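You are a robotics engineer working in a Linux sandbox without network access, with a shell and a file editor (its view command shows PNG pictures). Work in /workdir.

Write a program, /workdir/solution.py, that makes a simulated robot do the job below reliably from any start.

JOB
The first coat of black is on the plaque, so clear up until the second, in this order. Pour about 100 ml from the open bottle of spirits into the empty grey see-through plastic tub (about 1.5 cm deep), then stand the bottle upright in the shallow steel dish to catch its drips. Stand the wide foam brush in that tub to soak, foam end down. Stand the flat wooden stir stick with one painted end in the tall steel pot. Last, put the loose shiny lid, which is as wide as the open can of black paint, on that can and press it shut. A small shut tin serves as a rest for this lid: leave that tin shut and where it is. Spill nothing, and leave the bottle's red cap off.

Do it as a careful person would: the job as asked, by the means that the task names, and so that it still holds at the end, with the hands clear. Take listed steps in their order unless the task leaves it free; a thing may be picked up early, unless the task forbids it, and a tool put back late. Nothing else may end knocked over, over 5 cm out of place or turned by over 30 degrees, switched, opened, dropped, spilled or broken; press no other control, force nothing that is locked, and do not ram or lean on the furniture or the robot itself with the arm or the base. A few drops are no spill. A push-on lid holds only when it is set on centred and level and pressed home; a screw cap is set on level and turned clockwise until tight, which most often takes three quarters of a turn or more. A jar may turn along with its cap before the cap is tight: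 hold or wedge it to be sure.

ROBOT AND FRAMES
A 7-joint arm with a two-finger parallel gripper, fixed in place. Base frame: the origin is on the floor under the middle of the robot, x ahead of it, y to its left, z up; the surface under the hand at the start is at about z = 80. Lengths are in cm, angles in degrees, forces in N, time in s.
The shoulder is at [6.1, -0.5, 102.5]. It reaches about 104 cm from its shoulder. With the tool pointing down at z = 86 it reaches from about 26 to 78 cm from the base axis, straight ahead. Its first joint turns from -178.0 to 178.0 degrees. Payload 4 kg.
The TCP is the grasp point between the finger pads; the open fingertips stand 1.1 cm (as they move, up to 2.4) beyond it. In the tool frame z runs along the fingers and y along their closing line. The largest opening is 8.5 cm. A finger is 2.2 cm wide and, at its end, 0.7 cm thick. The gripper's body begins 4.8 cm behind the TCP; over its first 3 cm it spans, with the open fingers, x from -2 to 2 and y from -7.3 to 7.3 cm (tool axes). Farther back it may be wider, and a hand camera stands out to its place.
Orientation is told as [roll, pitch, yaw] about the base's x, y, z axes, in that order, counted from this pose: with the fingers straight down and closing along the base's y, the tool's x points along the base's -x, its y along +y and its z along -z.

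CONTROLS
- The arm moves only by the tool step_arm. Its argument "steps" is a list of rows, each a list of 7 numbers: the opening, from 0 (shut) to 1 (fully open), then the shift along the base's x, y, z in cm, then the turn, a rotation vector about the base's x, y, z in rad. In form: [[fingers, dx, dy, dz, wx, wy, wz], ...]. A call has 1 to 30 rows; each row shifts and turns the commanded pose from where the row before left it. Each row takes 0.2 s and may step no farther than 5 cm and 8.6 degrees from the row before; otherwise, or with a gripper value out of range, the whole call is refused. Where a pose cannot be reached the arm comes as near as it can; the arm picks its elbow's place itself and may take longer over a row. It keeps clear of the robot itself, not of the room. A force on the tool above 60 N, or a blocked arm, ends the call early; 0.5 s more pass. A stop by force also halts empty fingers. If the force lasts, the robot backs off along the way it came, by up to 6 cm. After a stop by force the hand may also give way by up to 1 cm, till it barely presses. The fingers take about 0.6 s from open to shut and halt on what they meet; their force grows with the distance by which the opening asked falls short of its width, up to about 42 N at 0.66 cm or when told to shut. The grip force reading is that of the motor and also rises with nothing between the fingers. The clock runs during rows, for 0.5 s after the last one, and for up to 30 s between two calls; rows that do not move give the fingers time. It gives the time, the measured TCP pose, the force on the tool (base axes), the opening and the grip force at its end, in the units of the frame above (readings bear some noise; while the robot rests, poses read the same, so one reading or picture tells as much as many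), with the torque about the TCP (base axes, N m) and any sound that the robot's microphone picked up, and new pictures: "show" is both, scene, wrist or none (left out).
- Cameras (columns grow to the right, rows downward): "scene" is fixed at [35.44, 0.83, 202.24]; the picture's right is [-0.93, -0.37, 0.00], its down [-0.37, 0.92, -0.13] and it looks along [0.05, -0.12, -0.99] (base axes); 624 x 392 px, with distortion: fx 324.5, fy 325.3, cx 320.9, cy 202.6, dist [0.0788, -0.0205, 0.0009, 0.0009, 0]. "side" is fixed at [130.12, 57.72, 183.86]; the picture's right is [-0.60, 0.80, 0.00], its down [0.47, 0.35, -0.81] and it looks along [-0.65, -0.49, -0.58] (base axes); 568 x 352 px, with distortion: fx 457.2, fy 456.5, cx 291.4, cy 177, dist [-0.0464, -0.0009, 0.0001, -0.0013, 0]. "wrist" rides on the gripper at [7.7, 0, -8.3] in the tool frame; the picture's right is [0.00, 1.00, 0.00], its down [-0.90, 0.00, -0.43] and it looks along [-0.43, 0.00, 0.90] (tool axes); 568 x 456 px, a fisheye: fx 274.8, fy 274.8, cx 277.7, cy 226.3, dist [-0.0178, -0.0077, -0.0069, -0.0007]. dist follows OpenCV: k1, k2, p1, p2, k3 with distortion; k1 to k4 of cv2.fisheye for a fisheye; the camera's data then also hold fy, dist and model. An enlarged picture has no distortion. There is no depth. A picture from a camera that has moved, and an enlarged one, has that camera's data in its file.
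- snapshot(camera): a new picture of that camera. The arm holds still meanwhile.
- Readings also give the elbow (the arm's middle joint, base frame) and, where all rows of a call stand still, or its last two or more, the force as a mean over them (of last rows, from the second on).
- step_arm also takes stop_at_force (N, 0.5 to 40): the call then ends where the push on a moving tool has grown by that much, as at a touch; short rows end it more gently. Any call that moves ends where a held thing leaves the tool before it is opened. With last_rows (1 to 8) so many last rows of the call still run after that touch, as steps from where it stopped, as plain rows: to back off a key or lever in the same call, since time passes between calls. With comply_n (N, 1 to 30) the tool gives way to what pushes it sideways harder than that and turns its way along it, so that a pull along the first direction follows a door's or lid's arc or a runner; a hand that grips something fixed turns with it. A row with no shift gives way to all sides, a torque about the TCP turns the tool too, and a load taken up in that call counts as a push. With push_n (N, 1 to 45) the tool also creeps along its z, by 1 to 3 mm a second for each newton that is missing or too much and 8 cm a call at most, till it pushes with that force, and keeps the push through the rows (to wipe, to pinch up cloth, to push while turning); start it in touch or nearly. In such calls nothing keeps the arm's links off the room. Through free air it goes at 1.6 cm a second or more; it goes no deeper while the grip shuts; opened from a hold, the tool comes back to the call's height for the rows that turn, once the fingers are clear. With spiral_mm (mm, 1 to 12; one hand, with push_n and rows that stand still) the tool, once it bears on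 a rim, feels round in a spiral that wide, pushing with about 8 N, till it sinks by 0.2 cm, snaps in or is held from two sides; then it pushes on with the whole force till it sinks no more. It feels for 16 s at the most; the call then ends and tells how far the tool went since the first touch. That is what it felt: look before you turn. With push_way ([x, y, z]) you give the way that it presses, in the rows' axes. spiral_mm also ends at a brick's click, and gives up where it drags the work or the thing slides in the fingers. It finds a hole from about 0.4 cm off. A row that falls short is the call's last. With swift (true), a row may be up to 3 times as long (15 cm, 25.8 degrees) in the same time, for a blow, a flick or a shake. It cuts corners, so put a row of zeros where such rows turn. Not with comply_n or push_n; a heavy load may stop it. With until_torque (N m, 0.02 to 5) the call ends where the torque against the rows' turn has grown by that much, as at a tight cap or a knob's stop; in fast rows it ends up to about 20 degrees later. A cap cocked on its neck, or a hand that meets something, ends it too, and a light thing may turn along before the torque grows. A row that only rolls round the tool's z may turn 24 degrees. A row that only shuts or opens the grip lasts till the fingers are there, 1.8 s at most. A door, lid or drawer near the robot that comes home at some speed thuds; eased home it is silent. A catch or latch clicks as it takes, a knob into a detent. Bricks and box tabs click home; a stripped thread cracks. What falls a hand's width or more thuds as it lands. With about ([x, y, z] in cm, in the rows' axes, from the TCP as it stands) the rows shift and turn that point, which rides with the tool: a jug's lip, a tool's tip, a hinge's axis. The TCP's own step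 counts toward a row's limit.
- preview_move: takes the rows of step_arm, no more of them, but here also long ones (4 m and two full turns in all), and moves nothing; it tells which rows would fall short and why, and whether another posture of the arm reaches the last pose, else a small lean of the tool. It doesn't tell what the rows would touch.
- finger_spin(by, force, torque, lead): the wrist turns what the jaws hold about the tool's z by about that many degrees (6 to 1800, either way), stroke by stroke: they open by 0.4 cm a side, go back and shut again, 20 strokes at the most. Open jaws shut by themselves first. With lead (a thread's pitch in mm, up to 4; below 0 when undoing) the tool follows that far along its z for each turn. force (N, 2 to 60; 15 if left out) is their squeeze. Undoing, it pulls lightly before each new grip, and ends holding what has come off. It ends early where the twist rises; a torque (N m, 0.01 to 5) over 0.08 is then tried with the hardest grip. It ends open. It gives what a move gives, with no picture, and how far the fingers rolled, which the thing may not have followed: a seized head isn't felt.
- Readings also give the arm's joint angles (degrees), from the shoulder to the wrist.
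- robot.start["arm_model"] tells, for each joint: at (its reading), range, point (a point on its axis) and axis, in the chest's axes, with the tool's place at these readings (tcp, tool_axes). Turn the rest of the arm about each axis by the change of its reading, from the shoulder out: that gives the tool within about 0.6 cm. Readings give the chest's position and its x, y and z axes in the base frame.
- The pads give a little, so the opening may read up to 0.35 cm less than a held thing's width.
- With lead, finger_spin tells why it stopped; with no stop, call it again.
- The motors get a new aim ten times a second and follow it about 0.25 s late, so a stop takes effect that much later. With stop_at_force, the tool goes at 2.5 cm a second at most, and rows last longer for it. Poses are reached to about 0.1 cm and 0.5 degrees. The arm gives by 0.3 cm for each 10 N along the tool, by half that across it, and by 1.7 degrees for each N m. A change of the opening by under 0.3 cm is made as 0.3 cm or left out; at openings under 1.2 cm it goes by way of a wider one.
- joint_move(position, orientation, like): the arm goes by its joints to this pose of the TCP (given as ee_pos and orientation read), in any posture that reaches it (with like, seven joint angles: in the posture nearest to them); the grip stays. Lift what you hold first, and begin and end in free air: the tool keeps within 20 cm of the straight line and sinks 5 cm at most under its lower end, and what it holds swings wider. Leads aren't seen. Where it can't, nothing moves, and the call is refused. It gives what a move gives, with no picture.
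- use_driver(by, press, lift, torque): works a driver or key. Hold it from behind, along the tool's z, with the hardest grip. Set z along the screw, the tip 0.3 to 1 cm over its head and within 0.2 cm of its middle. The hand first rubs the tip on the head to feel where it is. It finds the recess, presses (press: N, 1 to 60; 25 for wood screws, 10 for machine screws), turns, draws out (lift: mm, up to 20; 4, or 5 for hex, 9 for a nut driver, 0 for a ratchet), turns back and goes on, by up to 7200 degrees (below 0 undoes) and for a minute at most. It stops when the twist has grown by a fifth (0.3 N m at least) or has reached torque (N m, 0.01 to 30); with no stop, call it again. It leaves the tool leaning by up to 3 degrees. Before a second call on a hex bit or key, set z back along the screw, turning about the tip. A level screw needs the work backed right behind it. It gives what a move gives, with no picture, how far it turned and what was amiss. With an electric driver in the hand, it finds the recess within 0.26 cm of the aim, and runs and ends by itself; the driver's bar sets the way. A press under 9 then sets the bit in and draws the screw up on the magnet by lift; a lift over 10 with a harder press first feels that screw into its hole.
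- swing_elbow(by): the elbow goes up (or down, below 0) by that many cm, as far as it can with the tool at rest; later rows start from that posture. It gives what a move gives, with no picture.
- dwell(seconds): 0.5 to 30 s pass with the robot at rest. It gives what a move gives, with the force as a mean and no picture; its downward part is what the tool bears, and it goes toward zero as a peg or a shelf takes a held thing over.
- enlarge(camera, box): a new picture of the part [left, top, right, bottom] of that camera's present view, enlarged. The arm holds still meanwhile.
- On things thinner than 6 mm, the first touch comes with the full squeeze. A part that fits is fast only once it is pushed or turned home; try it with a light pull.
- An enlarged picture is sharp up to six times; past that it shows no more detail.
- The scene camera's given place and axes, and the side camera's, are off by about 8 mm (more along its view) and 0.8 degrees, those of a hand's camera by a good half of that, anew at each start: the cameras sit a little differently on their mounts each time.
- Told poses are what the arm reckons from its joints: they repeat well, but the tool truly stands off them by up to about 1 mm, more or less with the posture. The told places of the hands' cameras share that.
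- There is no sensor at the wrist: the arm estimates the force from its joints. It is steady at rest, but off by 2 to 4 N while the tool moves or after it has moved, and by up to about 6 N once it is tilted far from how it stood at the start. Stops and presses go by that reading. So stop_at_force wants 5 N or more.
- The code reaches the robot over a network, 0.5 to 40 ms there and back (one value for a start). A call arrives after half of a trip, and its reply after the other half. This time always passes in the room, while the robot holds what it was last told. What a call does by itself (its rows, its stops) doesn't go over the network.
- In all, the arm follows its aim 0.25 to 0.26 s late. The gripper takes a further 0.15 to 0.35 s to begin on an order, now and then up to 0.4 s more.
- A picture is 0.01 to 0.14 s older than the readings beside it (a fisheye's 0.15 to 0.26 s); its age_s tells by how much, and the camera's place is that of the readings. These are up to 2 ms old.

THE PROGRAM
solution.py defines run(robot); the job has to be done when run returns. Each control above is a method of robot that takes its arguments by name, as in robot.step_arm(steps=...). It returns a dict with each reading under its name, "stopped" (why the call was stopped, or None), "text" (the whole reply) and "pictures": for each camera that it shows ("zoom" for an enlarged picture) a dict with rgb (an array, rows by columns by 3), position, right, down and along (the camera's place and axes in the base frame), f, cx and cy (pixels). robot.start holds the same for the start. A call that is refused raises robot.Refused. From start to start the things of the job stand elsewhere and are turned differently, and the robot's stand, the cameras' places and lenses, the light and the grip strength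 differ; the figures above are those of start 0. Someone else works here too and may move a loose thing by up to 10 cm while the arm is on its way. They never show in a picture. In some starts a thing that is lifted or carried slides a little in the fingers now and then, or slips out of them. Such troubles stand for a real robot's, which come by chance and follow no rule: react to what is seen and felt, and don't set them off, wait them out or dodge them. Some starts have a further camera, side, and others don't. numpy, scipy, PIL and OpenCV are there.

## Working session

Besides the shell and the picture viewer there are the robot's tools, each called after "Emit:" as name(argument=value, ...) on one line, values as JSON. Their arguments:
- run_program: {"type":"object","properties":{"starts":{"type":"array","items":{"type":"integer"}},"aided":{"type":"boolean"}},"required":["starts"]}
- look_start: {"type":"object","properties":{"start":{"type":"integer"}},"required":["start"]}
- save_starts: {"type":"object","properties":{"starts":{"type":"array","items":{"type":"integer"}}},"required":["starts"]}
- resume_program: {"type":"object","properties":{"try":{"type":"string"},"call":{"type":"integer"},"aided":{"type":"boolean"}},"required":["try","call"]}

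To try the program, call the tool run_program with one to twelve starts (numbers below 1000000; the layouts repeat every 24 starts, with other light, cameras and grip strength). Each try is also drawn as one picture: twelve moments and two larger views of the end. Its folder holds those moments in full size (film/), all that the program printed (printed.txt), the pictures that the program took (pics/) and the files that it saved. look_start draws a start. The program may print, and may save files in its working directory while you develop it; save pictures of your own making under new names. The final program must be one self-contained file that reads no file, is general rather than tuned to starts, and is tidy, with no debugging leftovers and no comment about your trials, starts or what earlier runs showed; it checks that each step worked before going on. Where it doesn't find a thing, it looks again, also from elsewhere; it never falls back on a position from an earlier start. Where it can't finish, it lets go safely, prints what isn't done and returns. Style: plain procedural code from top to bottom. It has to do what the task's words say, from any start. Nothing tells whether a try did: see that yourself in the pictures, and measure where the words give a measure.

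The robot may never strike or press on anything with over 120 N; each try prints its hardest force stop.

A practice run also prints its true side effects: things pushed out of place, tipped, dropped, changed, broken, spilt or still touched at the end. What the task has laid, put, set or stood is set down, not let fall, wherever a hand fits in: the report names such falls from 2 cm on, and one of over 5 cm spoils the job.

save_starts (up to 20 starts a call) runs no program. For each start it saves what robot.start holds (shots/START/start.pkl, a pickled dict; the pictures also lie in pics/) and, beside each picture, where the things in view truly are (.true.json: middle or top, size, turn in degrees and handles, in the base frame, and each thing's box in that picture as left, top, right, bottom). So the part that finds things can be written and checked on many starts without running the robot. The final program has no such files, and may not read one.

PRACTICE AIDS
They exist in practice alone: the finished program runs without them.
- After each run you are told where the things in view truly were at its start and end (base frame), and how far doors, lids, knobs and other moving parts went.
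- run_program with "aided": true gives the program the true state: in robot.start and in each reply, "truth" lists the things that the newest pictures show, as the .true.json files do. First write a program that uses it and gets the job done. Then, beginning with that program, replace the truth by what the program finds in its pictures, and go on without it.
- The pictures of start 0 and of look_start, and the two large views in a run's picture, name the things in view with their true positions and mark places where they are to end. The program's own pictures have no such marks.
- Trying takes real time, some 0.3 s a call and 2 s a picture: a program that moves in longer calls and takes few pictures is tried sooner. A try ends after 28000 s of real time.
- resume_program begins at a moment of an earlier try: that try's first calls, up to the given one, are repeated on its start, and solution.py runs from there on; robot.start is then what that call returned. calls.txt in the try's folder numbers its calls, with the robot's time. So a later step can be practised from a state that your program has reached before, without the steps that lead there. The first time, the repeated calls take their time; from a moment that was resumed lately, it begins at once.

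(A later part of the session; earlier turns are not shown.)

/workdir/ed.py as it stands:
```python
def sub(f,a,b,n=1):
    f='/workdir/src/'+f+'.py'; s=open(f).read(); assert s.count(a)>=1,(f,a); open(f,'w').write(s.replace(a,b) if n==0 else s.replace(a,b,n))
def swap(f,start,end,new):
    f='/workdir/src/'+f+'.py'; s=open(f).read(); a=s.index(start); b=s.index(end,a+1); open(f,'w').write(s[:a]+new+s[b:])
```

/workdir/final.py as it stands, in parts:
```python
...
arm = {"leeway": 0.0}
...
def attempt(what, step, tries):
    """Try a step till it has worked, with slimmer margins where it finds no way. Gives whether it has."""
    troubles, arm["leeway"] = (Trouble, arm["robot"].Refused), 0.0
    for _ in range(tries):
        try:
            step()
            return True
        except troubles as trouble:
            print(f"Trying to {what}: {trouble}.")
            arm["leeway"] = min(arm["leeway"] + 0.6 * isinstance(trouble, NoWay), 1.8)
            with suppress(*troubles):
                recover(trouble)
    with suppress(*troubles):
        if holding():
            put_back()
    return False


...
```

View /workdir/runs/051_start218/film.png

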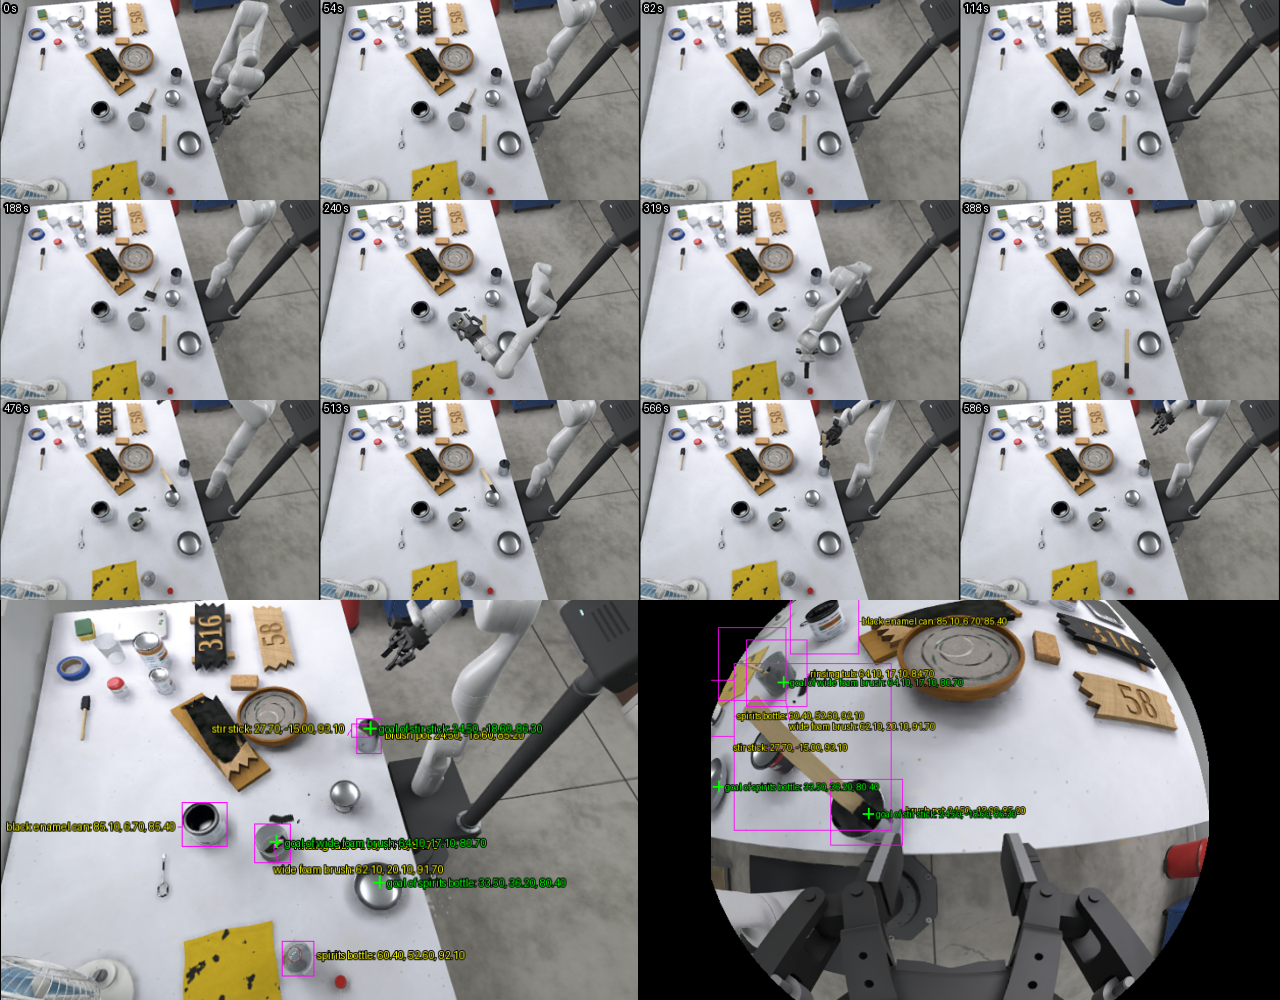

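```bash
cd /workdir && grep -n "gap=" runs/051_start284/spy.txt | awk -F't=' '{split($2,a," "); if (a[1]>415 && a[1]<460) print}' | cut -c1-260; grep -n -B6 -A6 "missed" runs/051_start284/out.txt | cut -c1-220;  grep -n "gap=" runs/051_start284/spy.txt | awk -F't=' '{split($2,a," "); if (a[1]>530 && a[1]<548) print}' | cut -c1-260
```

```text
107:190 step_arm t=419.5 p=[47.65, 9.58, 92.47] o=[-0.1, 0.2, 87.5] F=[0.6, 0.8, 0.0] gap=4.25 g=0.1 q=[14, 23, 1, 101, 0, 56, -105]  
108:191 dwell t=420.5 p=[47.63, 9.6, 92.52] o=[-0.1, 0.2, 87.5] F=[0.58, 0.76, -0.12] gap=4.25 g=0.1 q=[14, 23, 1, 101, 0, 56, -105]  
109:195 step_arm t=423.7 p=[47.57, 9.67, 83.67] o=[-0.1, 0.2, 87.5] F=[1.9, -0.1, 0.9] gap=4.25 g=0.0 q=[14, 32, 2, 107, -1, 41, -105]  
110:196 step_arm t=426.2 p=[47.68, 9.67, 82.23] o=[-0.1, 0.2, 87.5] F=[1.7, -1.5, 0.3] gap=4.25 g=0.2 q=[14, 33, 2, 108, -1, 39, -104] stopped in row 9: the force on the tool changed by as much as was asked; the commanded pose now lies on the row's line, as fa
111:197 step_arm t=427.1 p=[47.59, 9.63, 82.33] o=[-0.1, 0.2, 87.5] F=[1.0, -0.6, -0.2] gap=4.25 g=0.0 q=[14, 33, 2, 108, -1, 39, -104]  
112:198 step_arm t=429.1 p=[47.58, 9.67, 82.4] o=[-0.1, 0.1, 87.5] F=[-0.56, -0.12, 0.97] gap=2.24 g=1.1 q=[14, 33, 2, 108, -1, 39, -104]  
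113:199 step_arm t=431.0 p=[47.59, 9.67, 82.4] o=[-0.1, 0.1, 87.5] F=[-0.3, -0.73, -0.55] gap=4.76 g=0.0 q=[14, 33, 2, 108, -1, 39, -104]  
114:200 step_arm t=433.0 p=[47.68, 9.77, 92.59] o=[-0.1, -0.4, 87.5] F=[1.9, -1.0, 0.2] gap=4.76 g=0.1 q=[14, 23, 2, 101, -2, 56, -104]  
115:201 dwell t=434.0 p=[47.67, 9.78, 92.55] o=[0.0, -0.4, 87.5] F=[1.88, -1.01, 0.16] gap=4.76 g=0.1 q=[14, 23, 2, 101, -2, 56, -104]  
116:202 step_arm t=436.2 p=[47.66, 9.71, 106.56] o=[0.0, -0.4, 87.5] F=[0.8, 0.8, -1.8] gap=4.76 g=0.0 q=[15, 16, 3, 84, -1, 80, -104]  
117:203 dwell t=437.2 p=[47.67, 9.72, 106.52] o=[0.0, -0.4, 87.5] F=[0.67, 0.84, -1.56] gap=4.76 g=0.0 q=[15, 16, 3, 84, -1, 80, -104]  
118:208 joint_move t=440.9 p=[42.86, 31.57, 108.58] o=[-0.1, 40.0, 163.0] F=[-0.9, -0.6, 0.6] gap=4.76 g=0.1 q=[63, 16, -2, 93, 43, 70, -97]  
119:209 dwell t=441.9 p=[42.87, 31.53, 108.57] o=[-0.1, 39.9, 162.9] F=[-1.0, -0.71, 0.54] gap=4.76 g=0.0 q=[63, 16, -2, 93, 43, 70, -97]  
120:213 joint_move t=451.7 p=[26.89, 30.02, 125.59] o=[0.2, 18.1, -125.1] F=[-0.5, -1.5, 0.2] gap=4.76 g=0.1 q=[52, -4, -3, 74, 0, 92, 0]  
121:214 dwell t=452.7 p=[26.9, 30.0, 125.58] o=[0.2, 18.1, -125.1] F=[-0.5, -1.42, 0.29] gap=4.76 g=0.0 q=[52, -4, -3, 74, 0, 92, 0]  
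122:216 joint_move t=455.1 p=[47.73, 19.53, 130.6] o=[0.1, 37.8, -155.0] F=[0.6, 0.4, 1.0] gap=4.76 g=0.0 q=[27, -4, 2, 74, 0, 72, 0]  
123:217 dwell t=456.1 p=[47.68, 19.56, 130.6] o=[0.1, 37.8, -155.0] F=[0.56, 0.33, 1.04] gap=4.76 g=0.1 q=[27, -4, 2, 74, 0, 72, 0]  
124:219 joint_move t=458.6 p=[40.47, -6.04, 125.16] o=[0.1, 15.1, 170.0] F=[0.5, -0.1, 0.9] gap=4.76 g=0.0 q=[-4, -4, 6, 74, 1, 94, 0]  
125:220 dwell t=459.6 p=[40.53, -5.98, 125.13] o=[0.2, 15.1, 170.1] F=[0.36, -0.44, 0.87] gap=4.76 g=0.1 q=[-3, -4, 6, 74, 1, 95, -1]  
12-done brush 242.9
13-hindrance [0. 1. 5. 5. 4. 3. 2. 0. 0. 0. 0. 0.]
14-in hand stick 1 [0.94 0.95] [6.58 0.   4.76] [ 0.94 -0.    0.34] [6.72 0.05 4.73] [0.94 0.   0.34] [array([6.49, 0.04, 4.96])]
15-picked stick 2 306.6
16-leans stick 0.01 [ 26.67 -42.32  93.54] [ 0.46  0.04 -0.89] [ 30.86 -40.17] 6
17-rests stick 0.81 [0.03 0.81 0.81] [47.76 13.72 80.35] [0.05 1.   0.  ] [ 30.87 -40.17] 13
18:Trying to stick: the fingers missed the stick.
19-leans stick 0.02 [ 28.88 -42.86  95.27] [ 0.09 -0.01 -1.  ] [ 30.84 -40.12] 6
20-rests stick 0.79 [0.03 0.79 0.79] [43.33 18.51 80.35] [0.04 1.   0.  ] [ 30.86 -40.12] 13
21-hindrance [0. 1. 4. 4. 4. 3. 2. 0. 0. 0. 0. 0.]
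22-in hand stick 1 [0.86 0.85] [ 3.99 -0.04  2.02] [ 1. -0.  0.] [4.01 0.   2.  ] [ 1.    0.   -0.01] [array([3.93, 0.01, 2.19])]
23-picked stick 3 546.6
24-in hand stick 3 [0.75 0.75] [ 3.99 -0.04  2.02] [ 1. -0.  0.] [ 4.03 -0.01  2.07] [ 1.    0.   -0.01] [array([4.01, 0.05, 2.15])]
137:243 step_arm t=534.2 p=[43.19, 14.55, 92.42] o=[0.0, -0.2, -92.6] F=[1.2, -0.9, 0.7] gap=4.25 g=0.1 q=[20, 20, -1, 106, 1, 54, 65]  
138:244 dwell t=535.2 p=[43.18, 14.55, 92.46] o=[0.1, -0.1, -92.6] F=[1.17, -0.97, 0.79] gap=4.25 g=0.0 q=[20, 20, -1, 106, 1, 54, 65]  
139:248 step_arm t=538.8 p=[43.19, 14.51, 83.63] o=[0.0, -0.2, -92.6] F=[1.5, -1.6, 0.1] gap=4.25 g=0.1 q=[20, 29, -2, 112, 1, 38, 65]  
140:249 step_arm t=541.4 p=[43.27, 14.51, 82.2] o=[0.0, -0.1, -92.6] F=[1.2, -2.9, -0.6] gap=4.25 g=0.3 q=[20, 31, -2, 113, 2, 36, 65] stopped in row 9: the force on the tool changed by as much as was asked; the commanded pose now lies on the row's line, as fa
141:250 step_arm t=542.3 p=[43.21, 14.52, 82.37] o=[0.1, -0.1, -92.6] F=[0.8, -2.4, -0.2] gap=4.25 g=0.1 q=[20, 31, -2, 113, 2, 36, 65]  
142:251 step_arm t=544.4 p=[43.22, 14.52, 82.39] o=[0.1, -0.1, -92.6] F=[-0.31, -1.94, -0.14] gap=2.69 g=13.9 q=[20, 31, -2, 113, 2, 36, 65]  
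143:252 step_arm t=546.6 p=[43.21, 14.48, 96.5] o=[0.1, -0.1, -92.6] F=[1.0, -1.1, 0.6] gap=2.69 g=13.2 q=[19, 17, -3, 102, 1, 61, 65]  
```

```bash
cd /workdir && grep -h -E "^Trying" runs/03[2-9]*/out.txt runs/04*/out.txt runs/05*/out.txt runs/04[29]*/printed.txt runs/038*/printed.txt 2>/dev/null | sed 's/stopped in row [0-9]*//' | cut -c1-120 | sort | uniq -c | sort -rn; grep -h "^confirm" runs/0[345]*/out.txt | awk '{print $2, ($3=="None"?"none":"seen")}' | sort | uniq -c; sed -n 116,154p src/c_3find.py
```

```text
     16 Trying to stand the stick in the pot: the fingers missed the stick.
     15 Trying to stand the stick in the pot: a move ended early (: the held thing left the tool; the commanded pose is now the 
     10 Trying to stand the brush in the tub: a move ended early (: the held thing left the tool; the commanded pose is now the 
      8 Trying to stand the brush in the tub: the brush does not go down into the tub.
      6 Trying to stand the stick in the pot: no clear way to take the stick.
      6 Trying to stand the brush in the tub: no clear way to take the brush.
      4 Trying to stand the stick in the pot: the stick does not go down into the pot.
      3 Trying to stand the brush in the tub: the tub is not to be seen.
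      2 Trying to pour the spirits into the tub: the bottle slid in the fingers as it was lifted.
      2 Trying to find the things: not found: brush.
      1 Trying to stick: the fingers missed the stick.
      1 Trying to stick: a move ended early (: the held thing left the tool; the commanded pose is now the measured one).
      1 Trying to stand the stick in the pot: the stick has slipped from the fingers.
      1 Trying to stand the brush in the tub: the brush does not stand in the tub.
      1 Trying to stand the brush in the tub: the arm refuses a change of posture.
      1 Trying to shut the can: the lid has slipped from the fingers.
      1 Trying to pour the spirits into the tub: the bottle has slid far in the fingers.
      1 bottle none
    147 bottle seen
      2 can none
     56 can seen
      5 dish none
     67 dish seen
      2 tub none
     90 tub seen
def evidence(sights):
    """How surely these sightings show the thing: above 1 is sure."""
    total = sum(sight["score"] / CLEAR[sight["name"]] * sight["share"] for sight in sights)
    return total / (sum(sight["share"] for sight in sights) + 0.15)


def is_free(name, place):
    """Whether the thing could stand there, clear of the other round things."""
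    mates = {name, {"lid": "tin", "bottle": "dish", "dish": "bottle"}.get(name)}
    return all(apart(place, things[other]) > 0.7 * (CIRCLES[name][0][0] + radius)
               for other, (radius, _) in BULK.items() if other in things and other not in mates)


def spotted(views, name):
    """The place and the sightings of a round thing, where it stood or a little way off; None if not seen."""
    last = things[name]
    moved = [place for score, place in search(views, name, last, 20, 0.3)
             if score > 0.6 * LIKELY[name] and apart(place, last) < 14 and is_free(name, place)]
    fits = [pinned(views, name, last, 0.6)] + [pinned(views, name, place, 3.0) for place in moved[:2]]
    best = max(fits, key=lambda fit: evidence(fit[1]) * (1.0 if apart(fit[0], last) < 0.7 else 0.85))
    return best if evidence(best[1]) > 1 else None


def calibrate(sights, places):
    """Fit the cameras' mounts and the things' places to the sightings. Gives the places."""
    spread = np.array([0.35, 0.35, 0.8, 0.007, 0.007, 0.005]) * np.array([[1.0], [1.7], [1.7]])

    def unpacked(values):
        return dict(zip(mounts, values[:18].reshape(3, 6) * spread)), dict(zip(places, values[18:].reshape(-1, 2)))

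    def misfits(values):
        fits, spots = unpacked(values)
        errors = [misfit(sight, spots[sight["name"]], fits[sight["view"]["camera"]]) for sight in sights]
        return np.concatenate([softened(np.array(errors)), values[:18]])

    first = np.concatenate([(np.array(list(mounts.values())) / spread).ravel(), *places.values()])
    fits, spots = unpacked(optimize.least_squares(misfits, first, max_nfev=25, ftol=1e-4).x)
    mounts.update(fits)
    return spots
```

```bash
cd /workdir && grep -l -E "lid has slipped" runs/*/out.txt; grep -l -E "slid far|slid in the" runs/*/out.txt; grep -c "missed the stick" runs/*/out.txt runs/*/printed.txt | grep -v ":0"; for f in $(grep -l -E "lid has slipped" runs/*/out.txt); do grep -A12 -B4 "lid has slipped" $f | cut -c1-200; done
```

```text
runs/022_start60/out.txt
runs/022_start62/out.txt
runs/023_start67/out.txt
runs/030_start67/out.txt
runs/032_start135/out.txt
runs/033_start147/out.txt
runs/040_start183/out.txt
runs/032_start129/out.txt:1
runs/032_start136/out.txt:8
runs/033_start147/out.txt:1
runs/036_start158/out.txt:1
runs/037_start171/out.txt:1
runs/040_start181/out.txt:1
runs/041_start191/out.txt:1
runs/051_start284/out.txt:1
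runs/038_start178/printed.txt:1
runs/042_start203/printed.txt:1
runs/049_start215/printed.txt:1
```

```bash
cd /workdir && cat t_96.py; export OMP_NUM_THREADS=1 OPENBLAS_NUM_THREADS=1; (python3 t_96.py 0 0:24 > t96a.txt 2>&1 &) ; sleep 1; cat fake.py | head -80
```

```text
# kinematic stand-in: whole job on made-up layouts, no vision
from t_run import *
import dev, sys, io, contextlib, traceback, os
from multiprocessing import Pool
if not os.path.exists('boards.pkl'):
    identify(run_views('runs/042_start212')); pickle.dump(np.array(in_way['boards'])-[38,-10,0,0],open('boards.pkl','wb'))
BO=pickle.load(open('boards.pkl','rb'))
STARTS=[pickle.load(open(f'shots/{n}/start.pkl','rb')) for n in (0,3,6,9,12,15,18,21)]
a=np.arctan2(.4305,.9026); C=np.array([[0,1,0],[-np.cos(a),0,-np.sin(a)],[-np.sin(a),0,np.cos(a)]])
class Fake:
    class Refused(Exception): pass
    def __init__(s,start): s.start=start; s.q=np.array(start['joint angles'],float); s.width=0; s.gap=8.5; s.t=0; s.cmd=None
    def reply(s,**k):
        tcp,tool=(p[0] for p in chain(s.q[None])[:2])
        return {'joint angles':s.q,'ee_pos':tcp,'orientation':euler(tool@TOOL_DOWN,'xyz'),'stopped':None,'finger_gap':s.gap,'gripper_force':20,'time_s':s.t,'mean force':[0,0,0],'contact_force':[0,0,0],'heard':'snap'}
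    def step_arm(s,steps,**k):
        p,R=s.cmd or tuple(x[0] for x in chain(s.q[None])[:2])
        for r in steps:
            p=p+r[1:4]; R=cv2.Rodrigues(np.array(r[4:],float))[0]@R
            s.q=settle(s.q[None],p[None],R[None],5)[0][0]
            s.q[[1,3,5]]=s.q.clip(*arm['range'].T)[[1,3,5]]
            s.gap=max(r[0]*8.5,s.width); s.t+=.2
            if r[0]*8.5>s.width+.3: s.width=0
        s.cmd=p,R; return s.reply()
    def joint_move(s,position,like,orientation): s.q=np.array(like); s.cmd=None; s.t+=2; return s.reply()
    def dwell(s,seconds): return s.reply()
    def snapshot(s,camera):
        tcp,tool=arm['pose']; A=C@tool.T
        return {'pictures':{camera:dict(s.start['pictures']['wrist'],right=A[0],down=A[1],along=A[2])}}
def seg_gap(p,m,al,lo,hi): 
    s=np.clip((p-m)@al,lo,hi); return np.linalg.norm(p-m-s*al)
def layout(seed,wide=0):
    g=np.random.default_rng(seed); U=lambda x0,x1,y0,y1: np.array([g.uniform(x0-wide,x1+wide),g.uniform(y0-wide,y1+wide)])
    while 1:
        P={'bottle':U(7,26,27,54),'tub':U(16,30,10,35),'dish':U(-13,2,21,60),'pot':U(-15,6,-42,-12),'can':U(33,50,-2,20),'lid':np.zeros(2),'cap':np.array([12,55.])}
        B={'brush':(U(10,30,-19,6),g.uniform(-180,180)),'stick':(U(6,15,11,33),g.uniform(-180,180)) if g.random()<.6 else (np.array([8,23.]),-90.)}
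        rad={k:BULK[k][0] for k in P}; rad['turntable']=13.2; Q=dict(P,turntable=np.array([20,-39.]))
        ok=all(apart(Q[i],Q[j])>rad[i]+rad[j]+(2.5 if 'cap' not in(i,j) else .5) for i in Q for j in Q if i<j)
        for k,(m,y) in B.items():
            al=level(y)[:2]; b=BARS[k]
            ok=ok and all(seg_gap(Q[i],m,al,b['from'],b['tip'])>rad[i]+b['half']+1 and seg_gap(Q[i],m,al,b['to']+2,b['tip']-2)>rad[i]+b['broad']+.5 for i in Q)
        m,y=B['brush']; ok=ok and all(seg_gap(m+s*level(y)[:2],B['stick'][0],level(B['stick'][1])[:2],-15,15)>(3 if s<5 else 5.5) for s in range(-9,12,2))
        ok=ok and all(apart(m+s*level(y)[:2],c)>c[2] for c in BO for s in (-9,-4,0))
        if ok: break
    rob=np.array([g.choice([-38,-43]),g.choice([-5,0,5,10,10,5,0,25])]); yaw=g.choice([0,-45]) if rob[1] in(0,5,10) else 0
    R=turn(UP,yaw)[:2,:2]; f=lambda p:R@(p-rob)
    T={k:f(p) for k,p in P.items()}; T['tin']=T['lid']
    return T,{k:(point(f(m),BARS[k]['height']),unit(level(y+yaw)+BARS[k]['rise']*UP)) for k,(m,y) in B.items()},[(*f(c[:2]),*c[2:]) for c in BO],[(*f(np.array([20,-39.])),13.7,TABLE+7.6)]
REAL={k:getattr(dev,k) for k in ('grasp','plan','release')}
def job(seed,wide=0,verbose=False):
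    cv2.setNumThreads(1)
    T,B,boards,tt=layout(seed,wide); robot=Fake(STARTS[seed%8]); log=[]
    things.clear(); in_way.clear(); seen.clear(); astray.clear(); spirits.update(poured=0*FILLS,misfit=0*FILLS)
    def survey():
        overview(SURVEYS[0]); things.update(T); seen.update({k:[] for k in CLEAR}); in_way.update(boards=boards,turntable=tt)
        for k in B: note_bar(k,*B[k])
    def grasp(name,option,sq,width,load): robot.width=width; REAL['grasp'](name,option,sq,width,load)
    def plan(st,what,*a,**k):
        t=time.process_time(); r=REAL['plan'](st,what,*a,**k); log.append(('x' if len(st)==2 and what=='take the lid' else what,r['total'],time.process_time()-t)); return r
    def release(gap):
        h=arm['held']
        if h['name'] in BARS:
            tcp,tool=arm['pose']; m,al=tcp+tool@h['pose']['middle'],tool@h['pose']['along']; robot.left=m,al
        REAL['release'](gap)
    def stands(name,placed=False):
        m,al=robot.left
        with suppress(NoWay): peek(point(m,10))
        if placed: note_bar(name,*leaning(name,heading_of(-al),LONG[name]['slant']))
        else: note_bar(name,point(m,BARS[name]['height']),level(heading_of(al))); print('laid',name)
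        return placed
    def lower(pose,beyond,force=5): move([pose]); return 0
    def run_out(pose_at,amount):
        move([pose_at(arm['held']['pose'],t) for t in range(0,96,5)],cm=1.5,degrees=3); spirits['poured']=0*FILLS+95
    def locate(name,views): 
        return True
    for k,v in dict(survey=survey,grasp=grasp,plan=plan,release=release,stands=stands,lower=lower,run_out=run_out,look=lambda c=None:[dev.glance()],refresh=lambda v:0,sighted=locate,locate=locate,confirm=lambda *a:0,
        measure_bottle=lambda v:0,measure_hold=lambda n,v:0,measure_lid=lambda v:0,liquid_line=lambda *a:None,enlarged=lambda v,*a:v,pinned=lambda v,n,p,r:(p,[]),evidence=lambda s:2).items(): setattr(dev,k,v)
    buf=io.StringIO()
    with contextlib.redirect_stdout(sys.stdout if verbose else buf):
        try: dev.run(robot)
        except Exception: print('CRASH',traceback.format_exc()[-600:])
    L=[l for l in buf.getvalue().split('\n') if l.startswith(('Trying','Not done','CRASH','laid','  File','Key','Type','Value','Index'))]
    worst=max((l for l in log if l[0].startswith('take')),key=lambda l:l[1],default=None)
    return f"{seed} {'OK ' if 'All done' in buf.getvalue() else 'BAD'} cpu{sum(l[2] for l in log):.0f} "+' '.join(f'{w.split()[-1]}{c:.0f}' for w,c,_ in log if w.startswith('take'))+' '+' | '.join(dict.fromkeys(L))[:500]
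def job2(a): return job(*a)
if __name__=='__main__':
    w=int(sys.argv[1]); S=range(*map(int,sys.argv[2].split(':'))) if ':' in sys.argv[2] else map(int,sys.argv[2:])
    for o in Pool(2).imap(job2,[(s,w) for s in S]): print(o,flush=True)
# a stand-in robot that replays survey pictures, to shake out plain errors
from t_data import *
import traceback
n=int(sys.argv[1]); M,P,T=load(n); A=views_of(M)
V=[v for v in A if v['tag'].startswith('survey') and (v['camera']=='wrist' or v['tag']=='survey4')]+[v for v in A if v['camera']=='side']
arm['held']=None; t0=time.time()
print(identify(V),time.time()-t0); print(things); print(in_way); print(P)
t0=time.time(); refresh(V[-3:]); print('refresh',time.time()-t0)
t0=time.time(); print(sight('stick',V[-3:]),things['stick'],time.time()-t0)
```

```bash
cd /workdir && grep -H -E "lid has slipped" runs/*/printed.txt; grep -H -E "slid far|slid in the" runs/0[3-9]*/out.txt | cut -c1-160; for f in $(grep -l -E "lid has slipped" runs/*/printed.txt); do cat $f; done
```

```text
runs/038_start177/printed.txt:Trying to shut the can: the lid has slipped from the fingers.
runs/030_start67/out.txt:Trying to pour the spirits into the tub: the bottle slid in the fingers as it was lifted.
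runs/032_start135/out.txt:Trying to pour the spirits into the tub: the bottle has slid far in the fingers.
runs/033_start147/out.txt:Trying to pour the spirits into the tub: the bottle slid in the fingers as it was lifted.
runs/040_start183/out.txt:Trying to pour the spirits into the tub: the bottle slid in the fingers as it was lifted.
Trying to stand the brush in the tub: a move ended early (stopped in row 5: the held thing left the tool; the commanded pose is now the measured one).
Trying to stand the stick in the pot: a move ended early (stopped in row 5: the held thing left the tool; the commanded pose is now the measured one).
Trying to shut the can: the lid has slipped from the fingers.
All done.
```

```bash
cd /workdir && tail -75 runs/038_start177/calls.txt | tr '\n' ';'; ls runs/038_start177/pics | grep wrist.png | tail -16 | tr '\n' ' '; grep -n "def holding" -A6 runs/038_start177/solution.py; python - <<'EOF'
from PIL import Image, ImageDraw
import json,glob
fs=sorted(glob.glob('runs/038_start177/pics/*wrist.png'))[-12:]
W=Image.new('RGB',(4*400,3*321))
for i,f in enumerate(fs):
    im=Image.open(f).convert('RGB').resize((400,321)); ImageDraw.Draw(im).text((4,4),f[-13:],fill=(255,0,0)); W.paste(im,(i%4*400,i//4*321))
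W.save('/tmp/m.png')
EOF
```

```text
375 552.5 s enlarge;376 554.3 s step_arm;377 560.2 s step_arm;378 562.1 s step_arm;379 563.6 s step_arm;380 565.8 s step_arm;381 566.8 s dwell;382 566.8 s snapshot;383 566.8 s snapshot;384 566.9 s snapshot;385 566.9 s snapshot;386 572.0 s joint_move;387 576.6 s joint_move;388 577.6 s dwell;389 577.7 s snapshot;390 577.7 s snapshot;391 577.8 s snapshot;392 582.4 s dwell;393 582.4 s snapshot;394 582.5 s snapshot;395 582.5 s snapshot;396 587.6 s step_arm;397 590.8 s joint_move;398 593.8 s joint_move;399 596.8 s joint_move;400 599.8 s joint_move;401 602.3 s joint_move;402 603.3 s dwell;403 603.3 s snapshot;404 603.3 s snapshot;405 603.4 s snapshot;406 607.3 s step_arm;407 608.3 s dwell;408 608.3 s snapshot;409 608.3 s snapshot;410 608.4 s snapshot;411 609.4 s step_arm;412 610.1 s step_arm;413 611.4 s step_arm;414 613.3 s step_arm;415 614.6 s step_arm;416 615.6 s dwell;417 622.5 s step_arm;418 625.0 s step_arm;419 626.0 s dwell;420 626.0 s snapshot;421 626.0 s snapshot;422 626.1 s snapshot;423 626.4 s enlarge;424 626.5 s enlarge;425 628.3 s step_arm;426 629.3 s dwell;427 629.4 s snapshot;428 629.4 s snapshot;429 629.4 s snapshot;430 630.8 s step_arm;431 631.5 s step_arm;432 632.6 s step_arm;433 634.3 s step_arm;434 640.8 s step_arm;435 644.7 s step_arm;436 646.9 s step_arm;437 648.6 s step_arm;438 651.9 s joint_move;439 655.0 s joint_move;440 658.0 s joint_move;441 659.0 s dwell;442 659.0 s snapshot;443 659.1 s snapshot;444 659.1 s snapshot;445 661.1 s step_arm;446 663.8 s step_arm;447 665.9 s step_arm;448 666.8 s step_arm;449 668.1 s step_arm;369_wrist.png 372_wrist.png 378_wrist.png 385_wrist.png 390_wrist.png 398_wrist.png 402_wrist.png 413_wrist.png 416_wrist.png 420_wrist.png 424_wrist.png 434_wrist.png 439_wrist.png 451_wrist.png 458_wrist.png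 473_wrist.png 1606:def holding():
1607-    held, reply = arm["held"], arm["reply"]
1608-    return bool(held) and abs(reply["finger_gap"] - held["gap"]) < 0.3 and reply["gripper_force"] > 3
1609-
1610-
1611-def check_hold():
1612-    if not holding():
```

View /tmp/m.png

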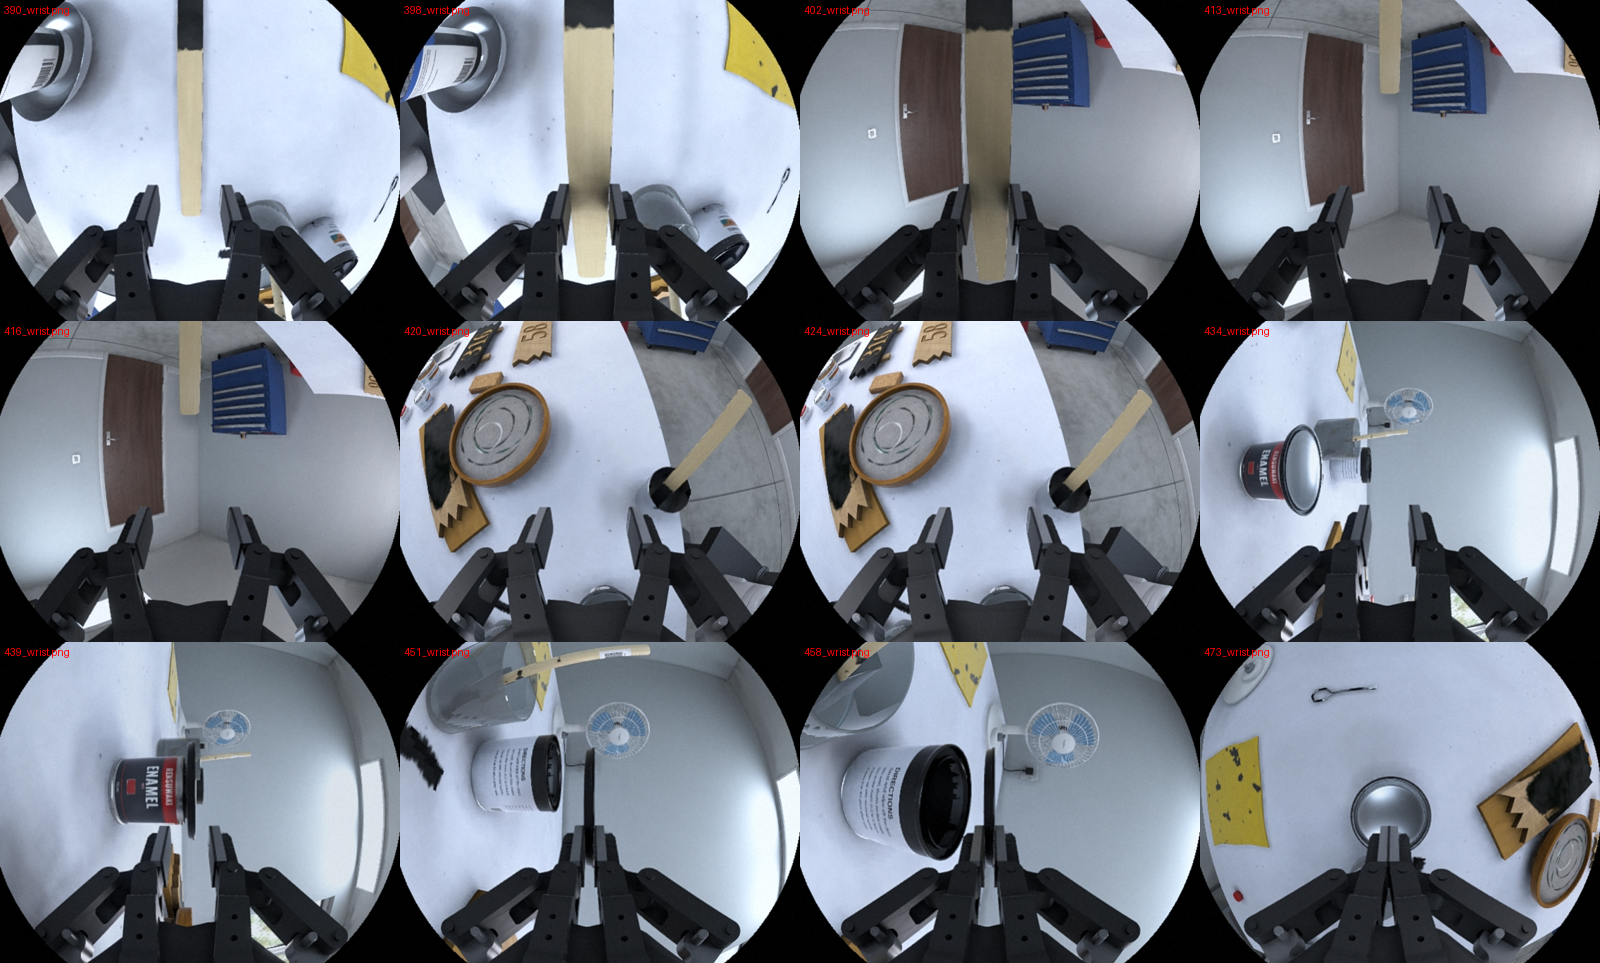

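```bash
cd /workdir && sleep 420; cat t96a.txt | cut -c1-200
```

```text
0 OK  cpu86 bottle4 brush10 stick6 lid9 
1 OK  cpu87 bottle3 brush8 stick5 lid6 
2 OK  cpu85 bottle5 brush10 stick8 lid6 
3 OK  cpu84 bottle3 brush7 stick7 lid7 
4 OK  cpu84 bottle4 brush10 stick8 lid7 
5 OK  cpu82 bottle6 brush8 stick8 lid7 
6 OK  cpu80 bottle3 brush8 stick7 lid7 
7 OK  cpu54 bottle4 brush5 brush9 stick21 lid9 laid brush
8 OK  cpu80 bottle5 brush9 stick7 lid7 
9 OK  cpu80 bottle4 brush7 stick10 lid7 
```

```bash
cd /workdir && sed -n 1,103p src/c_3find.py
```

```text
# The colours that each shows: kind, inner and outer radius, height, and the share of it to expect there.
LOOKS = {"turntable": [("wood", 12.0, 13.0, 7.2, 0.7)],
         "dish": [("grey", 5.5, 7.0, 4.0, 0.4)],
         "bottle": [("blue", 3.3, 4.1, 13.2, 0.25), ("red", 1.2, 2.0, 21.7, 0.2),
                    ("pale", 4.5, 8.0, 0.0, 0.3)],
         "can": [("black", 0.0, 5.2, 10.8, 0.5)],
         "pot": [("dark", 0.0, 3.4, 10.5, 0.7)],
         "tub": [("grey", 0.0, 4.5, 9.45, 0.8), ("even", 0.0, 4.0, 9.45, 0.8)],
         "lid": [("bright", 0.0, 4.0, 8.1, 0.15), ("uneven", 2.5, 4.4, 8.1, 0.5)],
         "cap": [("red", 0.0, 1.3, 2.1, 0.8), ("pale", 2.5, 4.0, 0.0, 0.4)]}
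GREYS = {"black": (-9, 0.22), "dark": (0.04, 0.45), "grey": (0.33, 0.78), "pale": (0.6, 9), "bright": (0.8, 9)}
# The least likeness at which each counts as found, and the least score of an outline that clearly fits.
LIKELY = {"turntable": 0.45, "dish": 0.45, "bottle": 0.12, "can": 0.5, "pot": 0.5, "tub": 0.42, "lid": 0.42, "cap": 0.4}
CLEAR = {"dish": 0.18, "bottle": 0.12, "can": 0.2, "pot": 0.18, "tub": 0.14, "lid": 0.18}
COARSE = 0.3


def between(values, low, high):
    """From 0 at low to 1 at high."""
    return np.clip((values - low) / (high - low), 0.0, 1.0)


def tint(colour, kind):
    """How much each pixel is of this kind, from 0 to 1."""
    red, green, blue = cv2.split(colour)
    grey = (red + green + blue) / 3
    if kind == "red":
        return between((red - np.maximum(green, blue)) / (red + 0.1), 0.1, 0.35)
    if kind == "blue":
        return between((blue - red) / (blue + 0.1), 0.12, 0.3)
    if kind == "ink":
        return between(colour.max(2), 0.5, 0.25)
    if kind == "warm":
        return between((red - blue) / (red + 0.1), 0.1, 0.22) * between(green / (red + 0.01), 0.5, 0.6)
    if kind == "wood":
        return tint(colour, "warm") * between((green - blue) / (red + 0.01), 0.56, 0.48)
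    if kind == "pale wood":
        return between(red - blue, 0.03, 0.2) * between((red - blue) / (red + 0.1), 0.55, 0.45)
    if kind == "lone wood":   # without the pale fringes of yellow and brown things
        deep = between((red - blue) / (red + 0.1), 0.5, 0.6)
        deep = cv2.morphologyEx(deep, cv2.MORPH_OPEN, np.ones((4, 4), np.uint8))
        return tint(colour, "pale wood") * (1 - cv2.dilate(deep, np.ones((7, 7), np.uint8)))
    if kind in ("even", "uneven"):
        range_ = cv2.morphologyEx(cv2.blur(grey, (2, 2)), cv2.MORPH_GRADIENT, np.ones((3, 3), np.uint8))
        return between(range_, *((0.09, 0.05) if kind == "even" else (0.05, 0.09)))
    low, high = GREYS[kind]
    plain = between((np.abs(red - green) + np.abs(green - blue)) / (grey + 0.15), 0.35, 0.25)
    return plain * between(grey, low - 0.04, low + 0.04) * between(grey, high + 0.04, high - 0.04)


def likeness(view, name, middle, half):
    """Maps of how well the thing would fit at each place about the middle, and of how well that shows."""
    radius, height, _ = CIRCLES[name][0]
    grid = plane(middle, half, COARSE, height)
    colour, shown = sampled(view, grid)
    size = int(radius / COARSE) + 2
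    circle = ring((0, 0), radius / COARSE, 0, 400)[:, :2]
    template = stencil(circle, np.roll(circle, 1, 0), size)
    field = edge_field(colour, shown, 1.0, 1.0)
    edges = sum(cv2.filter2D(field[..., k], -1, template[..., k]) for k in (0, 1))
    share = cv2.filter2D(shown.astype(np.float32), -1, np.linalg.norm(template, axis=2))
    score = edges / np.maximum(share, 0.6)
    distances = COARSE * np.hypot(*(np.indices(template.shape[:2]) - size))
    for kind, inner, outer, at, expected in LOOKS[name]:
        if abs(at - height) > 0.1:
            colour, shown = sampled(view, plane(middle, half, COARSE, at))
        band = ((distances >= inner) & (distances <= outer)).astype(np.float32)
        found, room = cv2.split(cv2.filter2D(np.dstack([tint(colour, kind) * shown, shown]), -1, band / band.sum()))
        score *= 0.25 + 0.75 * np.minimum(found / np.maximum(room, 0.3) / expected, 1.0)
    rays = eye_of(view) - grid
    return score, between(share, 0.45, 0.9) * between(rays[..., 2] / np.linalg.norm(rays, axis=2), 0.3, 0.7)


def search(views, name, middle, half, slack):
    """The places about the middle where the views best agree on the thing, with their scores."""
    total, weights = 0.0, 0.3
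    for view in views:
        score, weight = likeness(view, name, middle, half)
        size = 2 * round(slack * (1 if view["camera"] == "wrist" else 2) / COARSE) + 1
        spread = cv2.dilate(score, cv2.getStructuringElement(cv2.MORPH_ELLIPSE, (size, size)))
        total, weights = total + weight * cv2.GaussianBlur(spread, (0, 0), size / 5), weights + weight
    scores = total / weights
    peaks = (scores == ndimage.maximum_filter(scores, 15)) & (scores > 0.05)
    places = plane(middle, half, COARSE, 0)[peaks][:, :2]
    return sorted(zip(scores[peaks], places), key=lambda pair: -pair[0])


def misfit(sight, place, mount=None):
    return (project(sight["view"], point(place, sight["height"]), mount) - sight["pixel"]) / sight["doubt"]


def softened(errors):
    """Rows of errors, with the large ones counting for less."""
    return (errors / (1 + (errors ** 2).sum(1, keepdims=True) / 4) ** 0.35).ravel()


def place_from(sights, near):
    """The place that best fits these sightings of one thing."""
    return optimize.least_squares(lambda place: softened(np.array([misfit(sight, place) for sight in sights])), near).x
```

```bash
cd /workdir && pkill -f t_96.py; python - <<'EOF'
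from ed import *
sub('f_2steps','''    troubles, arm["leeway"] = (Trouble, arm["robot"].Refused), 0.0
''','''    troubles = (Trouble, arm["robot"].Refused, ValueError, cv2.error)   # the last two: a picture that can't be used
    arm["leeway"] = 0.0
''')
EOF
sh fin.sh && cp final.py solution.py && cp final.py final_052.py && tail -42 solution.py
```

```text
unused []
2132 lines; long: []
        if arm["pose"][0][2] < TABLE + 14:
            withdraw(obstacles()[0])
    elif isinstance(trouble, NoWay):
        put_back()


def attempt(what, step, tries):
    """Try a step till it has worked, with slimmer margins where it finds no way. Gives whether it has."""
    troubles = (Trouble, arm["robot"].Refused, ValueError, cv2.error)   # the last two: a picture that can't be used
    arm["leeway"] = 0.0
    for _ in range(tries):
        try:
            step()
            return True
        except troubles as trouble:
            print(f"Trying to {what}: {trouble}.")
            arm["leeway"] = min(arm["leeway"] + 0.6 * isinstance(trouble, NoWay), 1.8)
            with suppress(*troubles):
                recover(trouble)
    with suppress(*troubles):
        if holding():
            put_back()
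    return False


def run(robot):
    arm.update(robot=robot, held=None, opening=1.0,
               cameras=["wrist"] + [camera for camera in ("scene", "side") if camera in robot.start["pictures"]])
    load_model(robot.start)
    noted(robot.start)
    arm["aim"] = arm["pose"]
    steps = [("find the things", survey, 2),
             ("pour the spirits into the tub", pour, 6),
             ("stand the bottle in the dish", stand_bottle, 6),
             ("stand the brush in the tub", partial(stand_long, "brush"), 10),
             ("stand the stick in the pot", partial(stand_long, "stick"), 10),
             ("shut the can", shut_can, 6)]
    for number, step in enumerate(steps):
        if not attempt(*step):
            print("Not done: " + "; ".join(what for what, _, _ in steps[number:]) + ".")
            return
    print("All done.")
```

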